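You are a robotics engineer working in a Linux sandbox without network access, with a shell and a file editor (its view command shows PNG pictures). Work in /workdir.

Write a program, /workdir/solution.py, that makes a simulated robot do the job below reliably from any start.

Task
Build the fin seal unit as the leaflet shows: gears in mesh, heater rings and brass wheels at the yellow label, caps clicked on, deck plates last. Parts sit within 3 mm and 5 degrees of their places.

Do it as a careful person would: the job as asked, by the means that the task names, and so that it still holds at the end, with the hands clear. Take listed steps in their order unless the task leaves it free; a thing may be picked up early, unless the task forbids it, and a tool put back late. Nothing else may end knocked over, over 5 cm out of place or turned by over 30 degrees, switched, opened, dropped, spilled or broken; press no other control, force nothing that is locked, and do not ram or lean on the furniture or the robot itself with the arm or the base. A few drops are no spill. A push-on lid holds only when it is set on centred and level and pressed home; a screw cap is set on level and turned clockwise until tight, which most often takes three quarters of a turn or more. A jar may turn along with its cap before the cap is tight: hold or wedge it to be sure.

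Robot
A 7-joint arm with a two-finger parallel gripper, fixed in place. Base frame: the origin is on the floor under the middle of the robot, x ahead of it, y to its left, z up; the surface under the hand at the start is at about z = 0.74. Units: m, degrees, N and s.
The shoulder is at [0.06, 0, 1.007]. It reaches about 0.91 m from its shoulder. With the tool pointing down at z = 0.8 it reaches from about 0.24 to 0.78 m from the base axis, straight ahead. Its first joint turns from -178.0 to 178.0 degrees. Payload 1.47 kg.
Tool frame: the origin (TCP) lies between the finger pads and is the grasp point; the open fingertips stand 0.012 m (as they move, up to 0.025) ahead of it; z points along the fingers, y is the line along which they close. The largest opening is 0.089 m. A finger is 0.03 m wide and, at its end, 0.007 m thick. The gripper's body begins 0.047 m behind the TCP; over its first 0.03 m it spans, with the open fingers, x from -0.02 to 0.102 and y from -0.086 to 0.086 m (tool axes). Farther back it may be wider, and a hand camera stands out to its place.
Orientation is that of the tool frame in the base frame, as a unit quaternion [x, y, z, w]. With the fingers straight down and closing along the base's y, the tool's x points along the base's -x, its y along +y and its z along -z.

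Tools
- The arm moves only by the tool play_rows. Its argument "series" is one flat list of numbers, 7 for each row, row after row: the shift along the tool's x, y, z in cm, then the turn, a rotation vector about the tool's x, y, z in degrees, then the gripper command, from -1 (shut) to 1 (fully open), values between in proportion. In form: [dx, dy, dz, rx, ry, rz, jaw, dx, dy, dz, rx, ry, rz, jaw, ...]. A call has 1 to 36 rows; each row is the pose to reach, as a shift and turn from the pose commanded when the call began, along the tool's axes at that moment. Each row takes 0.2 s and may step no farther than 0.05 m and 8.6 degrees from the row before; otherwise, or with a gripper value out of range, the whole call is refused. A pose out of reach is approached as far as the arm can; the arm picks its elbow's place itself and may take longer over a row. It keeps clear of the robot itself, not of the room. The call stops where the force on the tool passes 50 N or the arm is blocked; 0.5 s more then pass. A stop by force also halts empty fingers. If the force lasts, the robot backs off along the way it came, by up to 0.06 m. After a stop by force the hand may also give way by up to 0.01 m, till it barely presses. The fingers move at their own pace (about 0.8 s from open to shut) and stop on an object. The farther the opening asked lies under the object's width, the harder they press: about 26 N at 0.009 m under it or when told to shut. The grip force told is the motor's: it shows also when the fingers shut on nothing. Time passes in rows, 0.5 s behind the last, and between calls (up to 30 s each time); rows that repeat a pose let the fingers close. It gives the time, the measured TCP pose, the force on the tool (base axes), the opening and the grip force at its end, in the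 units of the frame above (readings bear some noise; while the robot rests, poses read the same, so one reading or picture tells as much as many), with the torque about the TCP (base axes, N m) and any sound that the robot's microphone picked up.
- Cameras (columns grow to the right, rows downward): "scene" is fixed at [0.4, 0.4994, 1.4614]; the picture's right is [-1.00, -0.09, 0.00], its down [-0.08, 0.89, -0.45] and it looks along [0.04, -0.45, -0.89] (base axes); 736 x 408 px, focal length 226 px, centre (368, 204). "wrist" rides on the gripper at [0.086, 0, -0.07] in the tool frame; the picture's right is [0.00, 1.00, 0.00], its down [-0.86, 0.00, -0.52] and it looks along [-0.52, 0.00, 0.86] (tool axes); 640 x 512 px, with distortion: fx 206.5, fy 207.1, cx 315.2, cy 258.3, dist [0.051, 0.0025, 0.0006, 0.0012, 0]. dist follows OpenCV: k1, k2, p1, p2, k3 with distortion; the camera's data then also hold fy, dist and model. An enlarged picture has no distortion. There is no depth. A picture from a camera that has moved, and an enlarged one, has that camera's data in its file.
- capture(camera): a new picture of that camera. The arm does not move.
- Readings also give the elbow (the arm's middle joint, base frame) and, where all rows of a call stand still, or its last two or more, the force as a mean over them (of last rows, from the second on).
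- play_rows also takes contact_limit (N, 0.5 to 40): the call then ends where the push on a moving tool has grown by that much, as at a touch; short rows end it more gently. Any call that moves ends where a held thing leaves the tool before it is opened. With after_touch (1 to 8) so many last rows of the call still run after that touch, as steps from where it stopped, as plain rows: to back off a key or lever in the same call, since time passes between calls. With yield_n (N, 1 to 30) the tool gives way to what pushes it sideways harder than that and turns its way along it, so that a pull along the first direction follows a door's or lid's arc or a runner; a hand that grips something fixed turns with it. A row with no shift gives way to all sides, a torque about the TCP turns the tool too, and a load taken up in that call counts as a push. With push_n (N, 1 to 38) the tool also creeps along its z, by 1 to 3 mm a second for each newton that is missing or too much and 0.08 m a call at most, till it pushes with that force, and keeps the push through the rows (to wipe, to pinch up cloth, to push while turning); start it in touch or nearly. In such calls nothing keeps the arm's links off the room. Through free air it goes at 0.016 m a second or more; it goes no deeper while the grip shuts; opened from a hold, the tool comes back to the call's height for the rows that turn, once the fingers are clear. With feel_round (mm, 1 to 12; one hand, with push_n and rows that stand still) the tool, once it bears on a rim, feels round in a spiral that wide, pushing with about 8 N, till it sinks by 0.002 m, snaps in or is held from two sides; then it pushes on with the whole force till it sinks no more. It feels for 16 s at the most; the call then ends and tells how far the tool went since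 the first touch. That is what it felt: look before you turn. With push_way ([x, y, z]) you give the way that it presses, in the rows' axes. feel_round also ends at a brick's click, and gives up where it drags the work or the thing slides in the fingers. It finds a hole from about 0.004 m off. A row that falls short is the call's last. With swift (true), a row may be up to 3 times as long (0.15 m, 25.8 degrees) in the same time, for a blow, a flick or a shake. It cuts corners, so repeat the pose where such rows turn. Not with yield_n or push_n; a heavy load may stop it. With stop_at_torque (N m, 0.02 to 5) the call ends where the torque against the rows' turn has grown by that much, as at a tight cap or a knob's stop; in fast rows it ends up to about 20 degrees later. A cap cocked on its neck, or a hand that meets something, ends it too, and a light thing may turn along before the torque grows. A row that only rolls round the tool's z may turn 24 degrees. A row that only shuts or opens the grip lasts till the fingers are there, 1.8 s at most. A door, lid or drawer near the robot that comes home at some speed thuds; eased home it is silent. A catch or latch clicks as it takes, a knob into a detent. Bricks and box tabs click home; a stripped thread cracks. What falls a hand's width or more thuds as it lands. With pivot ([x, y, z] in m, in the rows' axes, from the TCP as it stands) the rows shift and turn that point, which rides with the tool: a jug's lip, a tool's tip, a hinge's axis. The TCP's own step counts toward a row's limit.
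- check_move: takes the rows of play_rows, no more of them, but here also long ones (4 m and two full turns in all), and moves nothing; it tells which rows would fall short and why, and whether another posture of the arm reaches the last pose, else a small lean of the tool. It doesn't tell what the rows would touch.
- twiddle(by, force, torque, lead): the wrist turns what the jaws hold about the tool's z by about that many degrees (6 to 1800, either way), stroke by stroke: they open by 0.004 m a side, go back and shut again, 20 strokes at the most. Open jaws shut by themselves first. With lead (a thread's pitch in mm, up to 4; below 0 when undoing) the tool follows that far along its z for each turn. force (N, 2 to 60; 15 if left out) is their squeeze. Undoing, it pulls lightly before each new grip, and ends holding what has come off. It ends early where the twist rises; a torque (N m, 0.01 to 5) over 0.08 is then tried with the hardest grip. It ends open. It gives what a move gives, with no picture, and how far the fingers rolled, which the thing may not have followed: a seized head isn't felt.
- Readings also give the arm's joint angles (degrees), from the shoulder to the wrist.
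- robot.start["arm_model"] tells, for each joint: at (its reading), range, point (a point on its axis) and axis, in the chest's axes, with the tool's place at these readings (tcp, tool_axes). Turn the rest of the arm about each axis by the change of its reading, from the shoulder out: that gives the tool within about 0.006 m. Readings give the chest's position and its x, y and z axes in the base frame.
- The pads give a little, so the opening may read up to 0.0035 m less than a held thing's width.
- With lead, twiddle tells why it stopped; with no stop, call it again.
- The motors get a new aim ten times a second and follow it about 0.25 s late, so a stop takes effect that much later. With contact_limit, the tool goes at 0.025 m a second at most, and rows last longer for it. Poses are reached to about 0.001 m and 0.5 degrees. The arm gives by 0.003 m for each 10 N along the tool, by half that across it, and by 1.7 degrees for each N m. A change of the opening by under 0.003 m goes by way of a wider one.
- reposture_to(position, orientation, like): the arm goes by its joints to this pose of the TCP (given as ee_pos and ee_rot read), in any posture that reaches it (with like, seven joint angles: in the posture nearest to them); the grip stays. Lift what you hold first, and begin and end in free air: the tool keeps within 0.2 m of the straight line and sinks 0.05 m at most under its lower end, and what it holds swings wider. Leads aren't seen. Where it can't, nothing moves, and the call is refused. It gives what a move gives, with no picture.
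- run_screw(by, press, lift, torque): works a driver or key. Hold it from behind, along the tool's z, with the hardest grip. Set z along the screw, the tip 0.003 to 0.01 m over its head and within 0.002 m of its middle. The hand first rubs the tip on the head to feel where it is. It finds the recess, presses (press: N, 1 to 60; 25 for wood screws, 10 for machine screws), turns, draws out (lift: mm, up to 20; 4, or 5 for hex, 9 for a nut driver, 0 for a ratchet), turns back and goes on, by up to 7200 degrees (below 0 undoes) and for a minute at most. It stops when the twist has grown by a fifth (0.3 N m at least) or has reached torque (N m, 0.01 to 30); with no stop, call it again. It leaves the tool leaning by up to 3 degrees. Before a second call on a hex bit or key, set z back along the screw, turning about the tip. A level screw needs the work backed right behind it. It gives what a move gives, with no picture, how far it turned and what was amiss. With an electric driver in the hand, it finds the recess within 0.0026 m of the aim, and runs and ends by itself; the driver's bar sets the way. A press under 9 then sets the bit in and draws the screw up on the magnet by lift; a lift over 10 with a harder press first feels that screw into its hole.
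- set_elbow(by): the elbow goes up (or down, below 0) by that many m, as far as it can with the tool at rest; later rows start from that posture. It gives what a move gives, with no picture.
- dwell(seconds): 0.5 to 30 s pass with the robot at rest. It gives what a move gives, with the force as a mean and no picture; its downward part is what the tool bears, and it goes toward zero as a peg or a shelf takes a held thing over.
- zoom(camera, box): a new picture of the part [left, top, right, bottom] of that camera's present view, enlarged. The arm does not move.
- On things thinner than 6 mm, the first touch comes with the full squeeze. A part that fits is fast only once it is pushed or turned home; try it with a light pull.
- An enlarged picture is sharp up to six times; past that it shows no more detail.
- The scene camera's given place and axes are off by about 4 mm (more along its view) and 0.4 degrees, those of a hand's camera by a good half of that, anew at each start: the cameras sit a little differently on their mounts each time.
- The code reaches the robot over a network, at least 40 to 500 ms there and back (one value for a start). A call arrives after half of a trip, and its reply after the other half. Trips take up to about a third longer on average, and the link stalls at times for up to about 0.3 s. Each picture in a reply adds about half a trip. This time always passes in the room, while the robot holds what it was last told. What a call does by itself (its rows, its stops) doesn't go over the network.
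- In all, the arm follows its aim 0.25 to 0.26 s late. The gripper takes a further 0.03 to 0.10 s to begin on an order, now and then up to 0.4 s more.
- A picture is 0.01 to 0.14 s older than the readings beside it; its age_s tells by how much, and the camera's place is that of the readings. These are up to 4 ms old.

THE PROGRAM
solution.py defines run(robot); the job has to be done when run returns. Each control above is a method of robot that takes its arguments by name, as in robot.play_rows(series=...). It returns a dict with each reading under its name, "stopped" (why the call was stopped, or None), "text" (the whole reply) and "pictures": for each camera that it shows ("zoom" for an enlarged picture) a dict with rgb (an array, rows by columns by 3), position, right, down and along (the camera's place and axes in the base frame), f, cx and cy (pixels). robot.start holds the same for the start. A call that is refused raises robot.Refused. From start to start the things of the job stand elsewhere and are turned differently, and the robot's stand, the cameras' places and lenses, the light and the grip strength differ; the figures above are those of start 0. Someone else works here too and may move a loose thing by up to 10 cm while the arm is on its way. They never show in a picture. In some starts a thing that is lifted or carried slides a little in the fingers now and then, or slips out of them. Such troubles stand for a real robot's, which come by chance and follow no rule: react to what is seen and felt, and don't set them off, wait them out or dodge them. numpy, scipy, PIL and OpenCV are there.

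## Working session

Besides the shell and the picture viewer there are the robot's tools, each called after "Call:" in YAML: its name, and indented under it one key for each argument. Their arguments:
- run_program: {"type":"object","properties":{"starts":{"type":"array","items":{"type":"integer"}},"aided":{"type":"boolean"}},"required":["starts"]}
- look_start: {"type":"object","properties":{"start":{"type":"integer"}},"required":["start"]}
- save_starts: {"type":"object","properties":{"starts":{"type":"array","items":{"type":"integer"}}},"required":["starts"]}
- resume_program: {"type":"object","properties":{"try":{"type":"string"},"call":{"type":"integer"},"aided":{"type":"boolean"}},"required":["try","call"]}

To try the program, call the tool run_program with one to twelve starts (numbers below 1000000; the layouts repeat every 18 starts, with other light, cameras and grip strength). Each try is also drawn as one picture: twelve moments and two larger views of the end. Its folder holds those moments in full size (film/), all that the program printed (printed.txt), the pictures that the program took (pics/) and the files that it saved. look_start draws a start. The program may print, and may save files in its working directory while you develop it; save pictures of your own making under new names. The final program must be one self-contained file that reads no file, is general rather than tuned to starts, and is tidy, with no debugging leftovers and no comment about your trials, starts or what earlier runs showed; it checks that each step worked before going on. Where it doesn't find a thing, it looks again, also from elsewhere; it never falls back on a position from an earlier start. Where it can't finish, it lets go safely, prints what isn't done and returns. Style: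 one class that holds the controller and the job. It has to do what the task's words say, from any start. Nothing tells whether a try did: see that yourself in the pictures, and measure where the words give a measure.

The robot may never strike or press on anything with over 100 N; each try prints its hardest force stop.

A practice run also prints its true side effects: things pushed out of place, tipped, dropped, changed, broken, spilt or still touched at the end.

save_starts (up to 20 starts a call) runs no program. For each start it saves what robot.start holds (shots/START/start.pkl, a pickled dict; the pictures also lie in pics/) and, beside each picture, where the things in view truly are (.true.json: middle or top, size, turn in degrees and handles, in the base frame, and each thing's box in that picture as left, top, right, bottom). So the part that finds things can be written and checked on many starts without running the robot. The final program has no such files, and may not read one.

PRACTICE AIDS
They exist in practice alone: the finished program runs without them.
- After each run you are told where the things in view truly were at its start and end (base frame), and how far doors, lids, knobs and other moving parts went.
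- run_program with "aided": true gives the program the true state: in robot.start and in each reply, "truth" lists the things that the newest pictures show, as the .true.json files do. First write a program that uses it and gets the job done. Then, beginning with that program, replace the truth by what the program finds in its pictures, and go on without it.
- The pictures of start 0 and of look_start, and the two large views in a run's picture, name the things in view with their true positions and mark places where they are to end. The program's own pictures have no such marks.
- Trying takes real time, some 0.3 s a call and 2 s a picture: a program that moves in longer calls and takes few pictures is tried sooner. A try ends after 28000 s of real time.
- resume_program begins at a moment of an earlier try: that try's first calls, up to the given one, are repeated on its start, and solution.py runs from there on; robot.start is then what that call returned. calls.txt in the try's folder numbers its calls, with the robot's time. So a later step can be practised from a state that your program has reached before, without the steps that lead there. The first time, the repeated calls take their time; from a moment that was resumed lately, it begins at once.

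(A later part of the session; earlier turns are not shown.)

```bash
cd /workdir && sed -n 850,1270p dev/src.py
```

```text
        span = max(2.0, reach * self.scale(view, frame))
        steps = np.arange(-span - 0.5, span + 0.75, 0.5)
        across = self.strength(view["slopes"], uv + steps[:, None, None] * normals, normals)
        peaks = (across[1:-1] >= across[2:]) & (across[1:-1] > across[:-2])
        rating = np.sqrt(across[1:-1]) * peaks * np.exp(-(steps[1:-1, None] / span) ** 2)
        at, each = rating.argmax(0) + 1, np.arange(len(uv))
        before, peak, after = (across[at + i, each] for i in (-1, 0, 1))
        offset = steps[at] + np.clip(0.25 * (before - after) / np.minimum(before - 2 * peak + after, -1e-9), -0.5, 0.5)
        found = uv + offset[:, None] * normals
        along = self.strength(view["slopes"], found, normals[:, ::-1] * [-1, 1])
        return found, normals, (rating.max(0) > 0) & (peak > 0.012) & (peak > 1.5 * along)

    @staticmethod
    def grid(reach, step):
        span = np.arange(-reach, reach + step / 2, step)
        return np.array([[x, y, 0] for x in span for y in span])

    def measure(self, view, name, frame):
        """The exact frame of a level part that lies within a few millimetres of the given one."""
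        kind = KINDS[name]
        if name == "deck plate":
            turns = np.add.outer([0, 180], np.arange(-2.5, 2.6, 0.5)).ravel()
            shifts = self.grid(8 * MM, 0.8 * MM)
        else:
            turns = np.arange(9) * 40 / kind.teeth if kind.teeth else [0]
            shifts = self.grid(5 * MM, 0.5 * MM)
        frame = self.best_match(view, name, [Frame(frame.pos, self.spin(t) * frame.rot) for t in turns], shifts)
        turn = 3.0 if len(turns) > 1 else 0.0
        return self.fit([view], name, frame, (2 * MM, 2 * MM, 0, 0, 0, turn), (1.0 * MM, 0.7 * MM, 0.5 * MM))

    def span(self, name, frame, margin):
        """Points round a thing, for a picture that takes it in."""
        points = self.surface(name)
        return self.place(frame, points[:, :3] + margin * points[:, 3:] * [1, 1, 0])

    def overlook(self, point, heading, tilt, distance, above=0.34):
        """The pose from which the hand's camera sees the point that far above the picture's middle."""
        rot = self.downward(heading, tilt)
        sight = self.eye_axes.T @ [0, -above, np.sqrt(1 - above ** 2)]
        return self.in_reach(Frame(point - rot.apply(self.eye + distance * sight), rot))

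    def measure_base(self):
        """Views the base from all sides. The first time, that also gives the table and the camera's seat."""
        views, bearing, first = [], self.polar(self.base.pos)[1], not self.mount.any()
        for turn, tilt in ((140, 0), (70, 28), (0, 0), (-70, 28), (-140, 0)):
            self.travel(self.overlook(self.base.pos + 0.04 * UP, bearing + turn, tilt, 0.27))
            views.append(self.look(self.span("base", self.base, 0.015), 230 if self.held else 290))
        turned = [Frame(self.base.pos, self.spin(t) * self.base.rot) for t in np.arange(-3, 3.1, 0.5)]
        frame = self.best_match(views[2], "base", turned, self.grid(12 * MM, MM))
        for ranges in ((6, 6, 4), (3, 2, 1.5, 1, 1)):
            frame, share = self.fit(views, "base", frame, (0.01, 0.01, 0.01 * first, 0, 0, 3),
                                    np.multiply(ranges, MM), calibrate=first)
        self.note("calibrated", share, frame.pos * 1000, self.yaw(frame.rot), np.degrees(self.mount[:3]), self.mount[3:] * 1000)  #D
        if share > 0.5:
            self.base, self.table = frame, frame.pos[2]
        elif first:
            self.mount = np.zeros(6)
        return share > 0.5

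    def locate_base(self):
        """Measures the base where it is thought to be; if it is not there, searches for it."""
        if self.base is not None and self.measure_base():
            return
        for _ in SWEEPS:
            self.survey(with_base=True)
            if self.base is not None and self.measure_base():
                return
        raise Trouble("the base was not found")

    # ---------------------------------------------------------------- finding a part that lies anyhow

    def silhouette(self, view, points, margin):
        """A mask of the picture over a convex thing."""
        mask = np.zeros(view["rgb"].shape[:2], np.float32)
        hull = cv2.convexHull(np.clip(self.project(view, points), -9999, 9999).astype(np.int32))
        cv2.fillConvexPoly(mask, hull, 1)
        return cv2.polylines(mask, [hull], True, 1, int(1 + 2 * margin * view["f"] / 0.3))

    def evidence(self, view, name, things):
        """For each pixel, how much it speaks for a part of that kind that is none of the known things."""
        maps = self.colours(view["rgb"], self.past_hand(view) > 0.5, 0.3 / view["f"])
        like, shiny = maps[name], name in SHINY
        rim = cv2.convexHull(cv2.findNonZero(self.bare.astype(np.uint8)))[:, 0]
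        table = cv2.fillConvexPoly(np.zeros(self.bare.shape, np.float32), rim, 1)
        explained = 1 - cv2.warpPerspective(table, self.camera(view) @ self.plane(self.map_corner, MAP_STEP, self.table),
                                            like.shape[::-1])
        if len(self.leaflet):
            explained = np.maximum(explained, self.silhouette(view, self.leaflet, 6 * MM))
        for thing, frame in things:
            for outline, low, high in self.solids(thing, 4 * MM):
                points = self.place(frame, np.vstack([outline[:, :3] + z * UP for z in (low, high)]))
                mask = self.silhouette(view, points, 1.5 * MM)
                if thing == "base" and not low:
                    like = np.maximum(like, (name == "idler") * maps["table"] * self.silhouette(view, points, 0))
                elif thing == "steel gear" and shiny:
                    explained = np.maximum(explained, mask * cv2.dilate(maps[thing], np.ones((5, 5))))
                elif thing == name or shiny or (maps[name] * mask).sum() > 0.2 * mask.sum():
                    explained = np.maximum(explained, mask)
        against = 0.15 if shiny else 0.3 + 0.5 * np.maximum(maps["table"], maps["base"])
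        view["evidence"], view["seen"] = (like * (1 - explained) - against * (maps["seen"] - like)), maps["seen"]

    def pattern(self, name):
        """A part's coloured points and its edges, about its middle.

        An edge is a point, its direction, the normals of its two sides and whether it is sharp.
        """
        kind = KINDS[name]
        spacing, top = min(kind.radius / 4, 0.009), kind.floor or kind.height
        points, edges = self.surface(name, spacing).copy(), []

        def add(line, one, other, sharp=1):
            edges.append(np.hstack([line, 0 * line[:, :3] + one, 0 * line[:, :3] + other, 0 * line[:, :1] + sharp]))

        for outline, low, high in self.solids(name, spacing)[bool(kind.teeth):]:
            out = np.cross(outline[:, 3:], UP)
            for z, normal in ((high, UP), (low, -UP))[:2 - bool(low)]:
                add(outline + [0, 0, z, 0, 0, 0], out, normal)
            for z in np.linspace(low, high, 5)[1:4] if kind.band else ():
                add(np.c_[outline[:, :3] + z * UP, 0 * out + UP],
                    *(self.spin(turn / len(out)).apply(out) for turn in (-180, 180)), sharp=0)
        for z, normal in ((top, UP), (0, -UP)):
            for turn, side in itertools.product(range(kind.teeth), (-1, 1)):
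                flank = np.array([[kind.radius - 2.1 * MM, side * 1.5 * MM, z], [1, -0.2 * side, 0]])
                add(self.spin(360 * turn / kind.teeth).apply(flank).reshape(1, 6), normal, normal)
            for x in () if kind.band else (-PIN[0], PIN[0]):
                add(self.circle(x, HOLE_Y, z, HOLE_RADIUS, 20), normal, normal)
        if kind.band:
            for radius in kind.rims[1:]:
                add(self.circle(0, 0, kind.height, radius, 16), UP, UP)
            for radius in kind.rims[1:] or (BORE,):
                add(self.circle(0, 0, 0, radius, 16), -UP, -UP)
            radius = np.hypot(points[:, 0], points[:, 1])
            points[:, :2] *= np.minimum((kind.root or 1) / (radius[:, None] + 1e-9), 1)
            covered = (points[:, 2] == kind.floor) & (points[:, 5] > 0) & (radius < kind.grip / 2)
            points = points[(points[:, 5] == 0) | (radius >= kind.band[0]) & (radius <= kind.band[1] + MM) & ~covered]
        edges = np.vstack(edges)
        points[:, 2] -= top / 2
        edges[:, 2] -= top / 2
        return points.astype(np.float32), edges.astype(np.float32), top / 2

    def agreement(self, views, pattern, places, turns):
        """For each of many poses, how well the pictures show the part's colour and its edges there."""
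        (points, edges, half), colour, outline = pattern, 0.0, 0.0
        for view in views:
            camera = self.camera(view)
            matrix = (camera[:, :3] @ turns).transpose(0, 2, 1).astype(np.float32)
            origin = (places @ camera[:, :3].T + camera[:, 3])[:, None].astype(np.float32)
            eye = np.einsum("nij,ni->nj", turns, view["position"] - places).astype(np.float32)
            eye /= np.linalg.norm(eye, axis=1, keepdims=True)
            highest = np.where(eye[:, 2:] > -0.3, 1, half + 0.1 * MM)
            seen = points[:, :3] @ matrix + origin
            facing = np.maximum(eye @ points[:, 3:].T, 0) * (points[:, 2] < highest)
            colour += (self.sample(view["evidence"], seen[..., :2] / seen[..., 2:]) * facing).mean(1) / 0.28
            seen, way = edges[:, :3] @ matrix + origin, edges[:, 3:6] @ matrix
            uv = seen[..., :2] / seen[..., 2:]
            x, y = np.moveaxis(way[..., :2] - uv * way[..., 2:], 2, 0)
            one, other = eye @ edges[:, 6:9].T, eye @ edges[:, 9:12].T
            shown = (np.maximum(one, other) > 0) & (np.minimum(one, other) < edges[:, 12]) & (edges[:, 2] < highest)
            xx, xy, yy = np.moveaxis(self.sample(view["soft"], uv), 2, 0)
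            along = np.maximum((xx * x * x + 2 * xy * x * y + yy * y * y) / (x * x + y * y + 1e-9), 0)
            across, along = np.sqrt(np.maximum(xx + yy - along, 0)), np.sqrt(along)
            outline += ((across - along) / (across + along + 0.02) * shown).sum(1) / shown.sum(1)
        return colour / len(views), outline / len(views)

    def find_pose(self, views, name, places):
        """The part's best pose near any of the places: tries many at random, then betters the best step by step."""
        pattern, random = self.pattern(name), np.random.default_rng(0)
        points, _, half = pattern
        levers = np.sqrt((points[:, :3] ** 2).sum(1, keepdims=True) - points[:, :3] ** 2).max(0)
        angles = random.uniform([-180, -25, -180], [180, 25, 180], (len(places), 3))
        turns = Rotation.from_euler("ZYX", angles, degrees=True).as_matrix()

        def rated(places, turns):
            sunk = self.table - places[:, 2] - (turns[:, 2] @ points[:, :3].T).min(1)
            colour, outline = self.agreement(views, pattern, places, turns)
            return 0.6 * colour + outline - 50 * np.maximum(sunk - MM, 0)

        def bettered(places, turns, count, largest, smallest):
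            for step, size in enumerate(np.geomspace(largest, smallest, 6)):
                for view in views:
                    blur = np.clip(0.5 * size, 0.3 * MM, 1.2 * MM) * view["f"] / 0.3
                    view["soft"] = cv2.GaussianBlur(view["slopes"], (0, 0), blur)
                if step == 0:
                    best = np.argsort(-rated(places, turns))[:count]
                    places, turns = places[best], turns[best]
                noise = random.normal(0, size, (count, 60, 6)) * random.random((count, 60, 1))
                noise[:, 0] = 0
                spins = Rotation.from_rotvec((noise[..., 3:] / levers).reshape(-1, 3)).as_matrix()
                places, turns = (places[:, None] + noise[..., :3]).reshape(-1, 3), np.repeat(turns, 60, 0) @ spins
                best = rated(places, turns).reshape(count, 60).argmax(1) + 60 * np.arange(count)
                places, turns = places[best], turns[best]
            order = np.argsort(-rated(places, turns))
            return places[order], turns[order]

        places, turns = bettered(places, turns, 24, 6 * MM, 2 * MM)
        rolls = np.c_[180 * random.integers(2, size=4000), random.uniform(-180, 180, 4000)]
        rolled = bettered(places[0] + random.normal(0, KINDS[name].height / 3, (4000, 3)),
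                          turns[0] @ Rotation.from_euler("ZX", rolls, degrees=True).as_matrix(), 24, 4 * MM, 1.5 * MM)
        places, turns = np.vstack([places[:4], rolled[0][:8]]), np.vstack([turns[:4], rolled[1][:8]])
        places, turns = bettered(np.vstack([places, places]), np.vstack([turns, turns * [1, -1, -1]]), 24, 3 * MM, MM)
        places, turns = bettered(places, turns, 6, MM, 0.25 * MM)
        colour, outline = self.agreement(views, pattern, places[:1], turns[:1])
        frame = Frame(places[0] - turns[0] @ (half * UP), Rotation.from_matrix(turns[0]))
        return frame, float(colour[0]), float(outline[0])

    def votes(self, views, name, cells):
        """For each point in the room, how well the pictures that show it agree on the part's colour there."""
        total, count = 0.0, 0.0
        for view in views:
            uv, blur = self.project(view, cells), 0.5 * min(KINDS[name].radius, 0.025) * view["f"] / 0.3
            total += np.sqrt(self.sample(cv2.GaussianBlur(np.maximum(view["evidence"], 0), (0, 0), blur), uv))
            count += self.sample(view["seen"], uv)
        return total / np.maximum(count, min(len(views), 3))

    def any_lying(self, views, name, centre, half):
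        """The parts of that kind within half of the centre. One that is not upright on the table is a stray."""
        kind, found = KINDS[name], []
        cells = np.array([self.grid(half, 5 * MM) + np.r_[centre[:2], self.table + z]
                          for z in np.arange(5, 100, 5) * MM])
        for _ in range(4):
            votes = self.votes(views, name, cells)
            if votes.max() < 0.3:
                break
            peak = cells[np.unravel_index(votes.argmax(), votes.shape)]
            odds = (votes ** 6 * (np.linalg.norm(cells - peak, axis=2) < 0.03 + kind.radius)).ravel()
            places = np.random.default_rng(0).choice(cells.reshape(-1, 3), 5000, p=odds / odds.sum())
            frame, colour, outline = self.find_pose(views, name, places)
            if name in REVERSIBLE and frame.rot.apply(UP)[2] < 0:
                frame = self.chain(frame, Frame(kind.height * UP, self.downward(0)))
            part = {"name": name, "frame": frame, "score": min(1.6 * outline + 0.2 * colour, 1)}
            part["stray"] = (self.lean(frame.rot) > (12 if kind.band else 4)
                             or abs(frame.pos[2] - self.table) > 4 * MM)
            self.note("lying", name, votes.max(), colour, outline, self.middle(part) * 1000, "lean", self.lean(frame.rot), part["stray"])  #D
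            part["c"], part["o"], part["v"] = colour, outline, votes.max()  #D
            if colour > 0.15 and outline > 0.3 and all(
                    np.linalg.norm(self.middle(part) - self.middle(other)) > 0.015 for other in found):
                found.append(part)
            for view in views:
                for points in (self.shell(name, frame), self.circle(*peak, 6 * MM)[:, :3]):
                    view["evidence"] = np.minimum(view["evidence"], 1 - self.silhouette(view, points, 2 * MM))
        return [part if part["stray"] else dict(part, frame=self.flat(self.middle(part), self.yaw(part["frame"].rot)))
                for part in found]

    def middle(self, part):
        return self.place(part["frame"], KINDS[part["name"]].height / 2 * UP)

    def hunt(self, name, point, half=0.16):
        """Looks at a place from four sides and maps it anew; gives the parts of that kind, however they lie."""
        centre, views = np.r_[point[:2], self.table + 0.03], []
        self.opening = FULL_OPENING
        for turn in np.array([135, 45, -45, -135]) * np.copysign(1, self.wrist_turn(self.aim)):
            self.travel(self.overlook(centre, self.polar(centre)[1] + turn, 0, 0.24 + 0.5 * half, 0.1))
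            views.append(self.look(self.circle(*centre, half + 0.01)[:, :3], 330))
        self.loose = [part for part in self.loose
                      if part["name"] != name or np.linalg.norm(self.middle(part)[:2] - centre[:2]) > half - 0.02]
        self.remember([part for view in views for part in self.round_parts(view, centre, half)
                       if part["name"] != name and part["score"] > 0.7])
        self.weigh(views, name)
        found = self.any_lying(views, name, centre, half)
        self.loose = [part for part in self.loose if all(
            np.linalg.norm(self.middle(part) - self.middle(new)) > 0.012 for new in found)]
        self.remember([part for view in views for part in self.round_parts(view, centre, half)
                       if part["name"] == name and not any(self.covers(name, new["frame"], part["frame"].pos)
                                                           for new in found)] + found)
        return found

    def weigh(self, views, name):
        """Marks in each view what may be a part of that kind other than those that are known for sure."""
        unsure = [part["frame"] for part in self.loose if part["score"] < 0.7]
        things = [thing for thing in self.things() if not any(thing[1] is frame for frame in unsure)]
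        for view in views:
            self.evidence(view, name, things)

    def suspects(self, views, name):
        """The places on the table where a sweep shows the part's colour though no part is known there."""
        self.weigh(views, name)
        cells = self.map_cells(self.table + 0.011)
        votes = np.max([self.votes(views[i:i + 2], name, cells) for i in range(len(views) - 1)], axis=0)
        peaks = (votes == cv2.dilate(votes, np.ones((41, 41), np.uint8))) & (votes > 0.35)
        self.note("suspects", np.c_[votes[peaks], cells[peaks] * 1000])  #D
        return cells[peaks][np.argsort(-votes[peaks])]

    # ---------------------------------------------------------------- picking

    def seat(self, slot):
        return self.chain(self.base, Frame(np.r_[slot.xy, slot.z], self.spin(slot.turn)))

    def grasp(self, name, frame, heading, tilt=0.0):
        """The tool's pose for taking the part, the fingertips' lowest corner just over its floor."""
        kind, lean = KINDS[name], np.radians(tilt)
        point = self.place(frame, [0, np.mean(RAIL_Y) if name == "deck plate" else 0, 0])
        tip = point + (kind.floor + 3.2 * MM + 0.015 * np.sin(lean)) * UP
        if tilt:
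            tip += self.spin(heading).apply([0.0105 * np.cos(lean), 0, 0])
        rot = self.downward(heading, tilt)
        return Frame(tip - self.fingertip(kind.grip) * rot.apply(UP), rot)

    def rate(self, tool, opening, obstacles):
        """How good a pose is to come down to: room for the hand, then an easy posture."""
        turn, room = abs(self.wrist_turn(tool)), np.minimum(self.clearances(tool, opening, obstacles), 0.008)
        return (0.6 * room.min() + 0.4 * room.mean() - (turn > WRIST_TURN)
                - 1e-5 * abs(turn - 90) - 3e-6 * abs(self.wrist_turn(tool) - self.wrist_turn(self.aim)))

    def failed_at(self, point):
        """The tool's poses in the attempts that failed at this place."""
        return [tool for place, tool in self.failures if np.linalg.norm(place[:2] - point[:2]) < 0.015]

    def choose_grasp(self, part):
        """The heading and tilt for taking a part; the hand leans only for what lies far out."""
        name, frame = part["name"], part["frame"]
        bearing = self.polar(frame.pos)[1]
        if name == "deck plate":
            ways = [(self.yaw(frame.rot) + turn, 0) for turn in (0, 180)]
        else:
            ways = [(bearing + turn, 0) for turn in range(-160, 161, 10)]
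            ways += [(bearing + turn, tilt) for turn in range(-30, 31, 10) for tilt in (20, 30, 40, 50)]
        obstacles, opening = self.obstacles(part), KINDS[name].grip + 0.012
        tried = [self.yaw(tool.rot) for tool in self.failed_at(frame.pos)]

        def rating(way):
            (heading, tilt), tool = way, self.grasp(name, frame, *way)
            spare = min(self.spare_reach(tool), self.spare_reach(self.lifted(tool, 0.06)))
            lack = 30 * min(spare, 0) + 0.5 * min(spare - 0.01, 0) * (tilt > 0)
            return (self.rate(tool, opening, obstacles) + lack - 0.006 * (tilt > 0) - 5e-5 * tilt
                    - 0.002 * sum(abs(self.wrap(heading - before)) < 45 for before in tried))

        self.note("grasp way", np.array(max(ways, key=rating)) - [bearing, 0], "rating", 1000 * max(map(rating, ways)), "r", self.polar(frame.pos)[0])  #D
        return max(ways, key=rating)

    def sight(self, frame, half, lowest_row=400):
        """Looks round a place; gives the parts that lie there."""
        view = self.look(self.place(frame, self.circle(0, 0, 0.01, half)[:, :3]), lowest_row)
        found = self.round_parts(view, frame.pos, half)
        if half > PLATE_HALF[0] + 0.02:
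            corner, size = frame.pos[:2] - 0.28, int(0.56 / MAP_STEP)
            maps = self.top_view(view, corner, size, MAP_STEP, self.table + 0.01)
            found += self.plates(maps["deck plate"], maps["seen"], corner)
        self.note("sight", [(p["name"][:5], round(p["score"], 2), *np.round(p["frame"].pos[:2] * 1000).astype(int).tolist()) for p in found])  #D
        return found

    def searches(self, name):
        """Looks for a missing part ever farther afield, pausing after each look."""
        yield
        if self.failures:
            yield self.hunt(name, self.base.pos)
        for _ in range(2):
            views = self.survey()
            yield
            for point in self.suspects(views, name)[:3]:
                yield self.hunt(name, point, 0.16 if name == "deck plate" else 0.09)

    def find(self, name):
        """The part of that kind to take next, a stray before all others. Any that is missing is looked for."""
        def rank(part):
            return part["score"] - 0.1 * len(self.failed_at(self.middle(part)))

        needed = sum(slot.name == name for slot in SLOTS[len(self.done):])
        for _ in self.searches(name):
            parts = [part for part in self.loose if part["name"] == name]
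            if sum(part["score"] > 0.6 for part in parts) >= needed:
                break
        if not parts:
            raise Trouble(f"no {name} was found")
        return max(parts, key=lambda part: rank(part) + 0.5 * part.get("stray", False))

    def approach(self, part):
        """Brings the hand over the part and sees whether it still lies there; gives it as now seen."""
        name, self.focus = part["name"], part["frame"].pos
        self.opening = FULL_OPENING
        self.travel(self.raised(self.grasp(name, part["frame"], *self.choose_grasp(part))))
        found = self.sight(part["frame"], 0.18 if name == "deck plate" else 0.125)
        self.loose = [other for other in self.loose if other is not part]
        self.remember(found)
        same = [other for other in self.loose if other["name"] == name and any(other is f for f in found)]
        if not same:
            raise Trouble(f"the {name} is not where it was seen")
        part = max(same, key=lambda p: p["score"] - 2 * np.linalg.norm(p["frame"].pos - self.focus))
        self.focus = part["frame"].pos
        return part

    def examine(self, part):
        """Measures a loose part in a close picture."""
        name, frame = part["name"], part["frame"]
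        view = self.look(self.span(name, frame, 0.011))
        frame, share = self.measure(view, name, frame)
        self.note("measured", name, share, frame.pos * 1000, self.yaw(frame.rot), "moved", (frame.pos - part["frame"].pos) * 1000)  #D
        if share < 0.65:
            raise Trouble(f"the {name} does not lie as it was seen")
        if name == "cap":  #D
            self.note("bore", self.fit([view], "spacer", frame, (0.5 * MM, 0.5 * MM, 0, 0, 0, 0), (0.7 * MM,))[1] - share)  #D
        if name == "cap" and self.fit([view], "spacer", frame, (0.5 * MM, 0.5 * MM, 0, 0, 0, 0), (0.7 * MM,))[1] > share - 0.12:
            raise Trouble("the cap lies upside down")
        part["frame"] = frame

    def pick(self, part):
        """Takes the part from the table; gives the tilt that this needed."""
        part = self.approach(part)
        name, kind = part["name"], KINDS[part["name"]]
        if name == "deck plate":
            self.examine(part)
        heading, tilt = self.choose_grasp(part)
        tool = self.grasp(name, part["frame"], heading, tilt)
        self.travel(self.raised(tool))
        self.opening = kind.grip + 0.012
        if not self.play([self.lifted(tool, 0.04)], contact_limit=8):
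            raise Trouble(f"something stands over the {name}")
        self.examine(part)
        if name == "deck plate":
            heading += self.wrap(self.yaw(part["frame"].rot) - heading, 180)
        tool = self.grasp(name, part["frame"], heading, tilt)
        self.settle(self.lifted(tool, 0.022), 0.8 * MM)
        if not self.rise(tool.pos[2] - self.measured().pos[2], contact_limit=6):
            raise Trouble(f"the fingers met something beside the {name}")
        self.close_on(part, tool, kind.grip)
        return tilt

    def close_on(self, part, tool, width):
        """Shuts the fingers on the part and makes sure that they have it."""
        self.set_fingers(0.0)
        self.note("gripped", self.state["width"], self.state["grasp_force"], self.state["wrist_force"], self.state["moment"], self.local(self.measured(), tool.pos) * 1000)  #D
        if abs(self.state["width"] - width + MM) > 3 * MM:
```

```bash
cd /workdir && sed -n 1270,1675p dev/src.py
```

```text
        if abs(self.state["width"] - width + MM) > 3 * MM:
            raise Trouble(f"the {part['name']} is not between the fingers")
        meant = self.chain(self.invert(tool), part["frame"])
        x, _, z = self.local(self.measured(), part["frame"].pos)
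        hold = Frame(np.array([x, meant.pos[1], z]), meant.rot)
        self.held = Held(part["name"], hold, hold, width)
        self.loose = [other for other in self.loose if other is not part]

    def fetch(self, name):
        """Gets a part of that kind upright into the hand; a stray, or one from far out, is first laid down anew."""
        part = self.find(name)
        for _ in range(8):
            if part.get("stray"):
                part = self.rescue(part)
            elif self.pick(part):
                part = self.put_down()
            else:
                return
        raise Trouble(f"the {name} could not be set upright")

    # ---------------------------------------------------------------- picking up a stray

    def pinches(self, name, frame):
        """The ways to pinch a part, in its own frame: closing direction, width and the points that bear."""
        kind = KINDS[name]
        if name == "deck plate":
            bands = ((kind.grip, np.mean(RAIL_Y), (0.01, kind.height)), (2 * PLATE_HALF[1], 0, (0, kind.floor)))
            return [([0, side, 0], width, np.array([[x, y, z] for x in (-0.008, 0.008) for z in np.linspace(*zs, 3)]))
                    for width, y, zs in bands for side in (-1, 1)]
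        top, up = kind.floor or kind.height, frame.rot.inv().apply(UP)
        ways = [(side * UP, top, self.circle(0, 0, top / 2, kind.radius - 3 * MM)[:, :3]) for side in (-1, 1)]
        for width, low, high in {(kind.grip, kind.floor, kind.height), (2 * kind.radius, 0, top)}:
            ways += [(self.spin(np.degrees(np.arctan2(up[1], up[0])) + turn).apply([1, 0, 0]), width,
                      np.linspace(low, high, 5)[:, None] * UP) for turn in range(0, 360, 15)]
        return ways

    def stray_poses(self, part):
        """The tool's poses that pinch the part, each with the width and with how well the pads cover it."""
        frame = part["frame"]
        for closing, width, points in self.pinches(part["name"], frame):
            y = frame.rot.apply(closing)
            if abs(y[2]) > 0.6:
                continue
            roll = Rotation.from_euler("x", -np.arcsin(y[2]))
            for tilt in range(-30, 61, 10):
                rot = self.downward(np.degrees(np.arctan2(y[1], y[0])) + 90) * roll * Rotation.from_euler(
                    "y", tilt, degrees=True)
                seen = rot.inv().apply(self.place(frame, points))
                for aside, depth in itertools.product((-8 * MM, 0, 8 * MM), np.array([4, 7, 10, 14]) * MM):
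                    tip = np.r_[seen.mean(0)[:2] + [aside, 0], seen[:, 2].min() + depth]
                    inside = np.minimum(0.015 - abs(seen[:, 0] - tip[0]), tip[2] - seen[:, 2])
                    cover = min(self.ramp(inside, 0, 6 * MM).sum() / 4, 1)
                    if cover > 0.3:
                        yield Frame(rot.apply(tip - self.fingertip(width) * UP), rot), width, cover

    def laying(self, name, hold, width):
        """The hand's attitude that sets the part down most nearly upright, and the part's lean then."""
        ups = self.attitudes.inv().apply(UP)
        corners = self.hand_corners(width)
        hand = ((corners @ ups.T).min(axis=(1, 2)) - HAND_MARGINS[:, None]).min(0)
        room = hand - (self.shell(name, hold, 6 * MM) @ ups.T).min(0)
        upright = ups @ hold.rot.apply(UP)
        lean = np.degrees(np.arccos(np.clip(abs(upright) if name in REVERSIBLE else upright, -1, 1)))
        best = np.argmin(lean + 5 * abs(ups[:, 0]) + 15 * abs(ups[:, 1]) + 1e5 * np.maximum(MM - room, 0))
        return self.attitudes[best], lean[best]

    def choose_pinch(self, part):
        """The pose and width for taking a stray: room for the hand, a sure grip, and a way to set it upright."""
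        name, frame = part["name"], part["frame"]
        obstacles = np.vstack([self.obstacles(part), self.shell(name, frame)])
        obstacles = obstacles[np.linalg.norm(obstacles - self.middle(part), axis=1) < 0.3]
        tried, rated = self.failed_at(self.middle(part)), []
        for tool, width, cover in self.stray_poses(part):
            lowest = self.place(tool, self.hand_corners(width).reshape(-1, 3))[:, 2].reshape(6, -1).min(1)
            if ((lowest - HAND_MARGINS).min() > self.table + MM and abs(self.wrist_turn(tool)) < WRIST_TURN
                    and min(self.spare_reach(tool), self.spare_reach(self.lifted(tool, 0.05))) > 0):
                lean = self.laying(name, self.chain(self.invert(tool), frame), width)[1]
                again = sum((tool.rot * before.rot.inv()).magnitude() < np.radians(25) for before in tried)
                rated.append((40 * cover - max(lean, 10) - 0.15 * (180 - self.lean(tool.rot)) - 25 * again, tool, width))
        best = (-np.inf,)
        for rating, tool, width in sorted(rated, key=lambda way: -way[0]):
            if rating < best[0]:
                break
            room = 3.5 * MM
            for pose in (tool, self.backed(tool, 0.015), self.backed(tool, 0.03), self.lifted(self.backed(tool, 0.03), 0.03)):
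                if rating - self.crowding(room) > best[0]:
                    room = min(room, self.clearances(pose, width + FINGER_GAP, obstacles).min())
            if rating - self.crowding(room) > best[0]:
                best = rating - self.crowding(room), room, tool, width
        if len(best) == 1 or best[1] < -2 * MM:
            raise Trouble(f"the fingers cannot get at the {name}")
        self.note("pinch", len(rated), best[0], "room", best[1] * 1000, "width", best[3], "turn", self.wrist_turn(best[2]), "x,y up", np.degrees(np.arcsin(best[2].rot.as_matrix()[2, :2])), "lean after", self.laying(name, self.chain(self.invert(best[2]), frame), best[3])[1])  #D
        return best[2:]

    @staticmethod
    def crowding(room):
        return 1e4 * (3.5 * MM - room) + 8e4 * max(MM - room, 0)

    def backed(self, tool, by):
        return Frame(self.place(tool, -by * UP), tool.rot)

    def way_out(self, part):
        """The least sideways shift after which nothing is over the part; none where it is on a shaft."""
        surface = self.surface(part["name"])
        under = self.place(part["frame"], surface[part["frame"].rot.apply(surface[:, 3:])[:, 2] < 0.1, :3])
        tree, obstacles = cKDTree(under[:, :2]), self.obstacles(part)
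        for shift in sorted(self.grid(0.014, 2 * MM), key=np.linalg.norm):
            gap, nearest = tree.query(obstacles[:, :2] - shift[:2], distance_upper_bound=2.5 * MM)
            near = np.isfinite(gap)
            if not (obstacles[near, 2] > under[nearest[near], 2] + 6 * MM).any():
                return shift
        return np.zeros(3)

    def rescue(self, part):
        """Takes a stray from where it fell and lays it on the table, as upright as one grip allows."""
        name, self.focus = part["name"], self.middle(part)
        found = self.hunt(name, self.focus, KINDS[name].radius + 0.04)
        if not found:
            raise Trouble(f"the {name} is not where it was seen")
        part = min(found, key=lambda new: np.linalg.norm(self.middle(new) - self.focus))
        if not part["stray"]:
            return part
        self.focus, shift = self.middle(part), self.way_out(part)
        tool, width = self.choose_pinch(part)
        before = self.backed(tool, 0.03)
        self.travel(self.lifted(self.raised(before), max(before.pos[2] - self.table - 0.1, 0)))
        self.opening = width + FINGER_GAP
        if not self.play([self.lifted(before, 0.03), before], contact_limit=8):
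            raise Trouble(f"something stands over the {name}")
        self.settle(before, MM)
        self.play([Frame(self.aim.pos + tool.pos - before.pos, self.aim.rot)], contact_limit=6)
        self.note("at stray", self.local(self.measured(), tool.pos) * 1000, "shift", shift * 1000, self.state["joint angles"])  #D
        self.look(self.span(name, part["frame"], 0.02))  #D
        if np.linalg.norm(self.measured().pos - tool.pos) > 5 * MM:
            raise Trouble(f"the fingers met something beside the {name}")
        self.close_on(part, tool, width)
        aside = Frame(self.aim.pos + shift + 2 * MM * UP, self.aim.rot)
        if not self.play([aside, self.lifted(aside, max(self.table + 0.13 - aside.pos[2], 0.02))], contact_limit=15):
            self.play([tool], contact_limit=8)
            self.held = None
            raise Trouble(f"the {name} is caught")
        return self.put_down()

    # ---------------------------------------------------------------- putting down

    def free_spot(self, attitude):
        """The tool's pose for laying the part in the hand on a bare place, well within reach."""
        name, hold, _, width = self.held
        room = cv2.distanceTransform(self.bare.astype(np.uint8), cv2.DIST_L2, 3) * MAP_STEP
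        obstacles, steep = self.obstacles(), self.lean(attitude) < 160
        tree, here = cKDTree(obstacles[:, :2]), self.polar(self.aim.pos)[1]
        turns = (0, 45, -45, 90, -90) if steep else (self.wrist_turn(self.aim),)
        spots = []
        for radius, bearing, turn in itertools.product(np.arange(0.48 if steep else 0.4, 0.68, 0.02),
                                                       here + np.arange(-90, 91, 2.5), turns):
            rot = self.spin(bearing + turn) * attitude
            points = self.shell(name, Frame(np.zeros(3), rot * hold.rot), 0.012)
            offset = self.around(radius, bearing, self.table) - np.r_[points.mean(0)[:2], points[:, 2].min()]
            tool, rim = Frame(offset - rot.apply(hold.pos), rot), (points + offset)[:, :2]
            gap = min(self.sample(room, (rim - self.map_corner) / MAP_STEP).min(), 0.05)
            if gap > 0.008 and self.spare_reach(self.lifted(tool, 0.06)) > 0.01:
                gap = min(gap, tree.query(rim)[0].min())
                spots.append((gap - (gap < 0.008) - 0.02 * np.linalg.norm(tool.pos[:2] - self.aim.pos[:2])
                              - 5e-5 * abs(turn), tool))
        for rating, tool in sorted(spots, key=lambda spot: -spot[0]):
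            if rating > -0.5 and self.clearances(tool, width + 0.012, obstacles).min() > 0.01:
                return tool
        raise Trouble("there is no free place on the table")

    def put_down(self):
        """Lays the part in the hand on a free place, as upright as can be; gives it as a loose part."""
        name, hold, _, width = self.held
        attitude, lean = self.laying(name, hold, width)
        for _ in range(3):
            tool = self.free_spot(attitude)
            self.travel(self.raised(tool))
            self.play([self.lifted(tool, 0.06), self.lifted(tool, -6 * MM)], contact_limit=4)
            frame = self.chain(self.measured(), hold)
            self.note("put down", frame.pos * 1000, "lean", lean, "left", (self.measured().pos - tool.pos) * 1000, self.state["joint angles"])  #D
            if self.measured().pos[2] < tool.pos[2] + 0.012 + 0.02 * (name == "deck plate"):
                break
            col, row = ((frame.pos[:2] - self.map_corner) / MAP_STEP).astype(int)
            self.bare[row - 10:row + 11, col - 10:col + 11] = False
        self.let_go(self.backed(self.aim, 0.02))
        part = {"name": name, "frame": frame, "score": 1.0, "stray": lean > 10}
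        if not part["stray"]:
            part["frame"] = self.flat(self.middle(part), self.yaw(frame.rot))
        self.look(self.span(name, frame, 0.03))  #D
        self.loose.append(part)
        return part

    def let_go(self, by_way_of=None):
        """Opens the fingers just clear of whatever is between them and goes up."""
        self.held = None
        self.set_fingers(min(max(self.state["width"] + FINGER_GAP, self.opening), FULL_OPENING))
        if by_way_of:
            self.play([by_way_of])
        self.rise_clear()

    # ---------------------------------------------------------------- fitting

    def tool_for(self, goal):
        """The tool's pose that brings the part in the hand to the goal."""
        return self.leaned(self.chain(goal, self.invert(self.held.frame)), goal.pos)

    def choose_pose(self, slot):
        """Of the turns at which the part fits its place, the one that leaves the hand most room."""
        kind, seat = KINDS[slot.name], self.seat(slot)
        turns = [0] if slot.name == "deck plate" else np.arange(0, 360, 360 / (kind.teeth or 45))
        tools = [self.tool_for(Frame(seat.pos, self.spin(turn) * seat.rot)) for turn in turns]
        obstacles = self.obstacles(slot)
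        tool = max(tools, key=lambda tool: self.rate(tool, kind.grip + 0.008, obstacles))
        self.note("place rating", 1000 * self.rate(tool, kind.grip + 0.008, obstacles), self.wrist_turn(tool), self.polar(tool.pos)[0], 1000 * np.minimum(self.clearances(tool, kind.grip + 0.008, obstacles), 0.02), "lean", np.degrees(np.arccos(-tool.rot.apply(UP)[2] - 1e-9)))  #D
        return tool

    def base_in_place(self):
        """Whether a look past the held part shows the base where it was."""
        view = self.look(self.span("base", self.base, 0.01), 230)
        frame, share = self.fit([view], "base", self.base, (3 * MM, 3 * MM, 0, 0, 0, 2), (2 * MM, MM, MM))
        self.note("base", share, self.local(self.base, frame.pos) * 1000, self.yaw(frame.rot) - self.yaw(self.base.rot))  #D
        return share > 0.35 and np.linalg.norm(frame.pos - self.base.pos) < 1.2 * MM

    def measure_hold(self):
        """Measures how the part sits in the fingers now: it may have turned, slid or tipped on the way."""
        (name, _, hold, _), tool = self.held, self.measured()
        kind, frame = KINDS[name], self.chain(tool, hold)
        view = self.look(self.span(name, frame, 0.01))
        phases = np.arange(-4, 5) * 40 / kind.teeth if kind.teeth else [0]
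        slides = self.grid(9 * MM, 0.5 * MM)[:, [0, 2, 1]]
        ranges, turn = (MM, 0.7 * MM, 0.5 * MM), 3.0 if kind.teeth else 0.0

        def spun(frame):
            return [Frame(frame.pos, frame.rot * self.spin(phase)) for phase in phases]

        level = self.best_match(view, name, spun(frame), tool.rot.apply(slides[np.abs(slides[:, 2]) < 1e-6]))
        level, share = self.fit([view], name, level, (2 * MM, 0.5 * MM, 0.05 * MM, 0, 0, turn), ranges, tool.rot)
        tips = [self.turned(level, tool.pos, tool.rot.apply([0, tip, 0])) for tip in np.arange(-20, 21, 2.5)]
        free = self.best_match(view, name, tips, tool.rot.apply(slides))
        free = self.best_match(view, name, spun(free), tool.rot.apply(self.grid(MM, 0.5 * MM)[:, [0, 2, 1]]))
        free, free_share = self.fit([view], name, free, (2 * MM, 0.5 * MM, 2 * MM, 0, 2, turn), ranges, tool.rot)
        for f, sh in ((level, share), (free, free_share)):  #D
            self.note("hold", sh, (self.local(tool, f.pos) - hold.pos) * 1000, (tool.rot.inv() * f.rot * hold.rot.inv()).as_rotvec(degrees=True), "w", self.state["width"])  #D
        now = self.chain(self.invert(tool), free if free_share > share + 0.15 else level)
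        now.pos[1] = hold.pos[1]
        self.held = self.held._replace(frame=now)
        middle = self.place(now, [0, 0, kind.height])
        if max(share, free_share) < 0.4 or abs(middle[0]) > 8 * MM or now.rot.apply(UP)[2] > -np.cos(np.radians(6)):
            raise Trouble(f"the {name} sits badly in the fingers")

    def lower(self, tool):
        """Lowers the part toward its seat until it bears; gives the height that is left."""
        self.rise(tool.pos[2] - self.measured().pos[2] - 2.5 * MM, contact_limit=6)
        left = self.measured().pos[2] - tool.pos[2]
        self.note("  down", self.local(tool, self.measured().pos) * 1000, self.state["wrist_force"], self.state["moment"])  #D
        return left

    def wiggle(self, slot, on_top):
        """Presses lightly and works the part about, till the bore or the teeth find their way."""
        teeth, start = KINDS[slot.name].teeth, self.aim
        pivot = self.place(start, self.held.frame.pos)
        swing = 180 / teeth if teeth and not on_top else 0.8
        reach = 2 * MM if on_top else 0.6 * MM
        poses = []
        for angle in np.linspace(0, 4 * np.pi, 19):
            pose = self.turned(start, pivot, swing * np.sin(angle / 2) * UP)
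            poses.append(Frame(pose.pos + reach * np.array([np.cos(angle), np.sin(angle), 0]) - 1.5 * MM * UP, pose.rot))
        self.play(poses + [start])

    def press(self, reach):
        """Presses down, at most twice, until a click is heard."""
        for depth in (reach, 4 * MM):
            if not self.clicked:
                self.rise(-depth, contact_limit=24)
                self.note("  press", self.local(self.base, self.measured().pos) * 1000, self.state["wrist_force"], self.clicked)  #D

    def press_from_above(self, slot):
        """Presses a cap that has not clicked in the grip with the shut fingertips."""
        top = self.seat(slot).pos + (KINDS["cap"].height + self.fingertip(0.0)) * UP
        obstacles = self.obstacles(slot)
        tool = max((self.leaned(Frame(top, self.downward(heading)), top) for heading in range(0, 360, 10)),
                   key=lambda tool: self.rate(tool, 0.0, obstacles))
        self.opening = 0.0
        self.travel(self.raised(tool))
        self.settle(self.lifted(tool, 0.01))
        self.press(0.018)
        self.rise_clear()
        if not self.clicked:
            print("A cap is pressed onto its shaft but was not heard to click.")

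    def insert(self, slot, tool):
        """Brings the part down its shaft or onto its pins; tells whether it got to its seat."""
        entry = {"idler": STUB_TOP, "deck plate": PIN_TOP}.get(slot.name, SHAFT_TOP) - slot.z
        home = {"cap": 4 * MM, "deck plate": 2.2 * MM}.get(slot.name, 3.5 * MM)
        self.play([self.lifted(tool, entry + 0.012)], contact_limit=6)
        self.measure_hold()
        tool = self.nearest_pose(slot, tool)
        self.settle(self.lifted(tool, entry + 4 * MM), lever=0.15 if slot.name == "deck plate" else 0.06)
        self.note("over", self.local(self.measured(), self.lifted(tool, entry + 4 * MM).pos) * 1000, self.state["joint angles"])  #D
        self.clicked = False
        left = self.lower(tool)
        for _ in range(2):
            if left > home:
                self.wiggle(slot, left > entry - 2 * MM)
                left = self.lower(tool)
        return left <= home

    def install(self, slot):
        """Carries the part in the hand to the unit and leaves it on its seat."""
        self.focus = self.seat(slot).pos
        self.travel(self.raised(self.choose_pose(slot)))
        if not self.base_in_place():
            self.locate_base()
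            self.travel(self.raised(self.choose_pose(slot)))
        tool = self.choose_pose(slot)
        if not any(self.insert(slot, tool) for _ in range(3)):
            raise Trouble(f"the {slot.name} does not go home")
        if slot.name == "cap":
            self.press(8 * MM)
        self.let_go()
        if not self.is_seated(slot):
            raise Trouble(f"the {slot.name} is not seen on its seat")

    def is_seated(self, slot):
        """Whether a look from where the hand is shows the part on its seat."""
        kind, seat = KINDS[slot.name], self.seat(slot)
        view = self.look(self.span(slot.name, seat, 0.02))
        turns = np.arange(9) * 40 / kind.teeth if kind.teeth else [0]
        frame = self.best_match(view, slot.name, [Frame(seat.pos, self.spin(turn) * seat.rot) for turn in turns],
                                self.grid(MM, 0.5 * MM))
        freedom = (0.5 * MM, 0.5 * MM, MM, 0, 0, 3.0 if kind.teeth else 0.0)
        frame, share = self.fit([view], slot.name, frame, freedom, (MM, 0.7 * MM, 0.5 * MM))
        self.note("seated", share, (frame.pos - seat.pos) * 1000)  #D
        return share > 0.5 and np.linalg.norm(frame.pos - seat.pos) < 3.5 * MM

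    def has_landed(self, slot):
        """Whether one of the strays lies just where the part belongs; if so, it counts as fitted."""
        seat = self.seat(slot)
        for part in self.loose:
            off = self.chain(self.invert(seat), part["frame"])
            turn = self.lean(off.rot) / 8 if KINDS[slot.name].band else np.degrees(off.rot.magnitude()) / 2
            if part["name"] == slot.name and turn < 1 and np.linalg.norm(off.pos) < 4.5 * MM:
                self.loose = [other for other in self.loose if other is not part]
                return True
        return False

    def nearest_pose(self, slot, tool):
        """The pose next to the given one that brings the part, as it is now held, to its seat."""
        seat, kind = self.seat(slot), KINDS[slot.name]
        turn = self.yaw(tool.rot * self.held.frame.rot) - self.yaw(seat.rot)
        turn -= self.wrap(turn, 360 / kind.teeth if kind.teeth else 360 if slot.name == "deck plate" else 1)
        return self.tool_for(Frame(seat.pos, self.spin(turn) * seat.rot))

    # ---------------------------------------------------------------- the job

    def recover(self, name):
        """Frees the hand after a step that did not work, and sees how things lie now."""
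        self.failures.append((self.focus, self.aim))
        focus = self.focus
        if self.held:
            self.put_down()
        self.let_go()
        self.hunt(name, focus)

    def fill(self, slot):
        """Fetches and fits one part, trying again where a step does not work."""
        self.clicked = False
        for attempt in range(ATTEMPTS):
            try:
                if attempt:
                    self.recover(slot.name)
                if not self.has_landed(slot):
                    self.fetch(slot.name)
                    self.install(slot)
                if slot.name == "cap" and not self.clicked:
                    self.press_from_above(slot)
                self.done.append(slot)
                return
            except (Trouble, self.robot.Refused) as trouble:
                print(f"{slot.name}: {trouble}")
                self.note("TROUBLE", trouble)  #D
        raise Trouble(f"the {slot.name} could not be fitted")

    def withdraw(self):
        """Lays down whatever is held and takes the hand up and away from the unit."""
        if self.held:
            self.put_down()
        self.let_go()
        bearing = self.polar(self.aim.pos)[1]
        self.travel(Frame(self.around(0.4, bearing, self.table + 0.28), self.downward(bearing + 90)))

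    def build(self):
        try:
            self.locate_base()
            for slot in SLOTS:
                self.note("==", slot)  #D
                self.fill(slot)
        except (Trouble, self.robot.Refused) as trouble:
            print(f"Stopped: {trouble}. Not fitted:", ", ".join(slot.name for slot in SLOTS[len(self.done):]))
        try:
            self.withdraw()
        except (Trouble, self.robot.Refused) as trouble:
            print(f"The hand could not withdraw: {trouble}")


def run(robot):
    FinSealBuilder(robot).build()
```

```bash
cd /workdir && cat dev/build.py dev/bx.sh dev/tr.sh && cat dev/exp_drop.py && cat dev/e14.py && cat dev/mock.py && ls runs | tail -30
```

```text
import sys,re
s=open('/workdir/dev/src.py').read()
if len(sys.argv)>1 and sys.argv[1]=='final':
    s=''.join(l for l in s.splitlines(True) if not l.rstrip().endswith('#D'))
    s=re.sub(r'\n{3,}(?=    )','\n\n',s)
open('/workdir/solution.py','w').write(s)
#!/bin/bash
cd /workdir; python3 dev/build.py; cat dev/$1 >> solution.py; python3 -c "import ast;ast.parse(open('solution.py').read())"
#!/bin/bash
# usage: tr.sh runglob before after
for r in runs/$1; do echo "#### $r"; grep -vE "^(time_s|ee_|wrist_|moment|width|grasp_f|joint|elbow|chest|stopped in|heard)|time_s|place rating|grasp way" $r/log.txt | sed -e 's/stopped in row/row/; s/the force on the tool changed.*tool got/touch/; s/; the commanded pose is now the measured one//' | grep -B${2:-3} -A${3:-3} TROUBLE | cut -c1-${4:-170}; done


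class Exp(FinSealBuilder):
    def views(self, point, tag):
        import pickle
        bearing = self.polar(point)[1]
        for turn, tilt, sight in ((135, 0, 0.1), (45, 0, 0.1), (-45, 0, 0.1), (-135, 0, 0.1), (90, 0, -0.45)):
            rot = self.downward(bearing + turn, tilt)
            way = self.eye_axes.T @ [0, sight - 0.2 * (sight > 0), 1]
            way /= np.linalg.norm(way)
            goal = self.in_reach(Frame(point + 0.03 * UP - rot.apply(self.eye + 0.32 * way), rot))
            self.travel(goal)
            pts = point + self.circle(0, 0, 0.02, 0.17)[:, :3]
            self.tag = tag
            self.look(pts, 330)
        r = self.robot.capture(camera="wrist")
        pickle.dump(r.get("truth"), open(f"t{self.shots:03d}_{tag}.pkl", "wb"))

    def keep(self, tag, picture, **more):
        super().keep(self.tag if tag == "views" else tag, picture, tone=self.tone, loose=[(p["name"], tuple(p["frame"]), p["score"]) for p in self.loose], **more)

    def build(self):
        seed = int(abs(self.lens["f"] * 1000 + self.aim.pos[0] * 1e5)) % 100000
        rng = np.random.default_rng(seed)
        stage = int(rng.choice([0, 2, 3, 4, 5, 6, 7, 8, 9, 11, 12, 13, 14, 15, 16, 17]))
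        print("stage", stage)
        self.locate_base()
        for slot in SLOTS[:stage]:
            self.note("==", slot)
            self.fill(slot)
        self.opening = FULL_OPENING
        self.views(self.base.pos, "ref")
        rest = list(SLOTS[stage:])
        order = [rest[0]] + [rest[1:][i] for i in rng.permutation(len(rest) - 1)]
        for n, slot in enumerate(order[:7]):
            try:
                self.fetch(slot.name)
                unit = n in (0, 3)
                if unit:
                    goal = self.raised(self.choose_pose(slot))
                    off = rng.normal(0, 0.025, 3) * [1, 1, 0]
                    goal = Frame(goal.pos + off, goal.rot)
                else:
                    goal = self.raised(self.free_spot())
                    goal = self.turned(goal, goal.pos, goal.rot.apply([0, rng.uniform(-25, 25), 0]))
                a = rng.uniform(0, 2 * np.pi)
                v = np.array([np.cos(a), np.sin(a), 0]) * rng.uniform(0, 0.04)
                self.travel(Frame(goal.pos - 3 * v, goal.rot))
                self.held = None
                series = []
                for i in range(1, 5):
                    w = -1 if i < 2 else 2 * (KINDS[slot.name].grip + 0.006) / FULL_OPENING - 1
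                    series += [*100 * self.local(self.aim, self.aim.pos + i * v), 0, 0, 0, w]
                self.state = self.robot.play_rows(series=[float(x) for x in series])
                self.aim = Frame(self.aim.pos + 4 * v, self.aim.rot)
                self.opening = FULL_OPENING
                self.note("DROP", slot.name, unit, goal.pos * 1000, self.state.get("heard"))
                self.views(self.base.pos if unit else np.r_[goal.pos[:2], self.table], ("unit_" if unit else "table_") + slot.name.replace(" ", ""))
            except (Trouble, self.robot.Refused) as t:
                self.note("TROUBLE", t)
                try:
                    self.let_go()
                except Trouble:
                    pass


def run(robot):
    Exp(robot).build()
from e11 import *
import re
def plan(c):
    b,vs,name,c0,tr=load(c); res=pickle.load(open(f'/tmp/st_{c[0][-4:]}_{c[1]}.pkl','rb')); out=[]
    for _,f,_,_ in res[:1]:
        p=dict(name=name,frame=Frame(*f),score=1,stray=True)
        if name in REVERSIBLE and p['frame'].rot.apply(UP)[2]<0: p['frame']=b.chain(p['frame'],Frame(KINDS[name].height*UP,b.downward(0)))
        if b.lean(p['frame'].rot)<12 and p['frame'].pos[2]<b.table+.004: continue
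        b.loose=[q for q in b.loose if np.linalg.norm(q['frame'].pos-p['frame'].pos)>.015]+[p]; b.log=io.StringIO(); t=time.time()
        try:
            sh=b.way_out(p); tool,w=b.choose_pinch(p); t1=time.time()-t; h=b.chain(b.invert(tool),p['frame']); b.held=Held(name,h,h,w); b.aim=tool
            att,lean=b.laying(name,h,w); sp=b.free_spot(att)
            out.append(f"{c[0][-4:]}:{c[1]} {name[:6]} lean{b.lean(p['frame'].rot):.0f} r{b.polar(tool.pos)[0]:.2f} sh{(sh[:2]*1000).round().astype(int)} {b.log.getvalue().split('pinch')[1].strip()} put{np.degrees(np.arcsin(att.as_matrix()[2,:2])).round()} r{b.polar(sp.pos)[0]:.2f} t{b.wrist_turn(sp):.0f} {t1:.0f}+{time.time()-t-t1:.0f}s")
        except Trouble as e: out.append(f"{c[0][-4:]}:{c[1]} {name} lean{b.lean(p['frame'].rot):.0f} {e} {time.time()-t:.0f}s")
    return out
if __name__=='__main__':
    cs=[c for c in cases() if any(k in c[2] or k==f'{c[0][-4:]}:{c[1]}' for k in sys.argv[1].split(','))]
    with mp.Pool(2) as p:
        for l in p.imap(plan,cs):
            for x in l: print(re.sub(r'(\d\.\d)\d+(?=\D)',lambda m:m[0] if m[0].startswith('0.') else m[1],x),flush=True)
from off import *
class Refused(Exception): pass
class Mock:
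    Refused=Refused
    def __init__(s):
        s.start=pickle.load(open('/workdir/shots/0/start.pkl','rb')); s.pos=np.array(s.start['ee_pos']); s.rot=Rotation.from_quat(s.start['ee_rot']); s.w=0.088; s.worst={}; s.n=0
    def st(s): return dict(s.start,ee_pos=s.pos.tolist(),ee_rot=s.rot.as_quat().tolist(),width=s.w,stopped=None,heard='snap')
    def check(s,p,r):
        b=s.b; f=Frame(p,r); who=b.what
        for k,v in (('reach',b.spare_reach(f)*1000),('leaf',b.clearances(f,b.opening or s.w,b.leaflet).min()*1000),('turn',165-abs(b.wrist_turn(f))),('rmin',b.polar(p)[0]*1000)):
            if v<s.worst.get(k,(1e9,))[0]: s.worst[k]=(round(v,1),who)
    def play_rows(s,series,**o):
        rows=np.reshape(series,(-1,7)); assert len(rows)<=36; pp,pr=s.pos,s.rot; s.n+=1
        for r in rows:
            p=s.pos+s.rot.apply(r[:3]/100); q=s.rot*Rotation.from_rotvec(r[3:6],degrees=True)
            assert np.linalg.norm(p-pp)<=0.05 and np.degrees((q*pr.inv()).magnitude())<=8.6 and -1<=r[6]<=1,r
            s.check(p,q); pp,pr=p,q
        s.pos,s.rot=pp,pr; s.w=max((r[6]+1)/2*FULL_OPENING,KINDS[s.b.what].grip); return s.st()
    def reposture_to(s,position,orientation,like): s.pos=np.array(position); s.rot=Rotation.from_quat(orientation); s.check(s.pos,s.rot); return s.st()
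class B(FinSealBuilder):
    what='cap'
    def look(s,*a): return None
    def survey(s,with_base=False):
        if s.base is None:
            d=s.d; s.base=Frame(*d['base']); s.loose=[dict(name=n,frame=Frame(*f),score=max(sc,.7)) for n,f,sc in d['loose']]; s.leaflet=d['leaflet']; s.bare=d['bare']
        else: s.loose.append(dict(name=s.what,frame=s.flat([.5,.45]),score=.9))
    def best_match(s,v,n,frames,sh): return frames[len(frames)//2]
    def fit(s,v,n,frame,*a,**k): s.mount=np.ones(6); return frame,0.9
    def measure(s,v,n,f): return f,0.9
    def sight(s,frame,half,*a): return [dict(p) for p in s.loose if np.linalg.norm(p['frame'].pos-frame.pos)<half]
    def fill(s,slot): s.what=slot.name; super().fill(slot)
for k in (map(int,sys.argv[1].split(',')) if len(sys.argv)>1 else range(18)):
    os.chdir('/tmp'); m=Mock(); b=B(m); m.b=b; b.d=pickle.load(open(f'/workdir/pics/lay{k:02d}.pkl','rb')); b.log=io.StringIO(); t=time.time(); b.build()
    L=b.log.getvalue().splitlines(); open(f'/tmp/mock{k}.txt','w').write('\n'.join(L))
    g=[float(l.split('rating')[1].split()[0]) for l in L if 'grasp way' in l]; p=[float(l.split('rating')[1].split()[0]) for l in L if 'place rating' in l]
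    print(k,len(b.done),'grasp',np.round(sorted(set(g))[:2],1),'place',np.round(sorted(set(p))[:2],1),'pd',sum('put down' in l for l in L),m.worst,round(time.time()-t))
009_start30
009_start31
009_start32
009_start33
009_start34
009_start35
010_start1
011_start40
011_start45
012_start36
012_start38
012_start39
012_start41
012_start42
012_start43
012_start47
012_start48
014_start1000
014_start1001
014_start1002
014_start1003
014_start1004
014_start1005
014_start1006
014_start1007
014_start1008
014_start1009
014_start1010
014_start1011
015_start0
```

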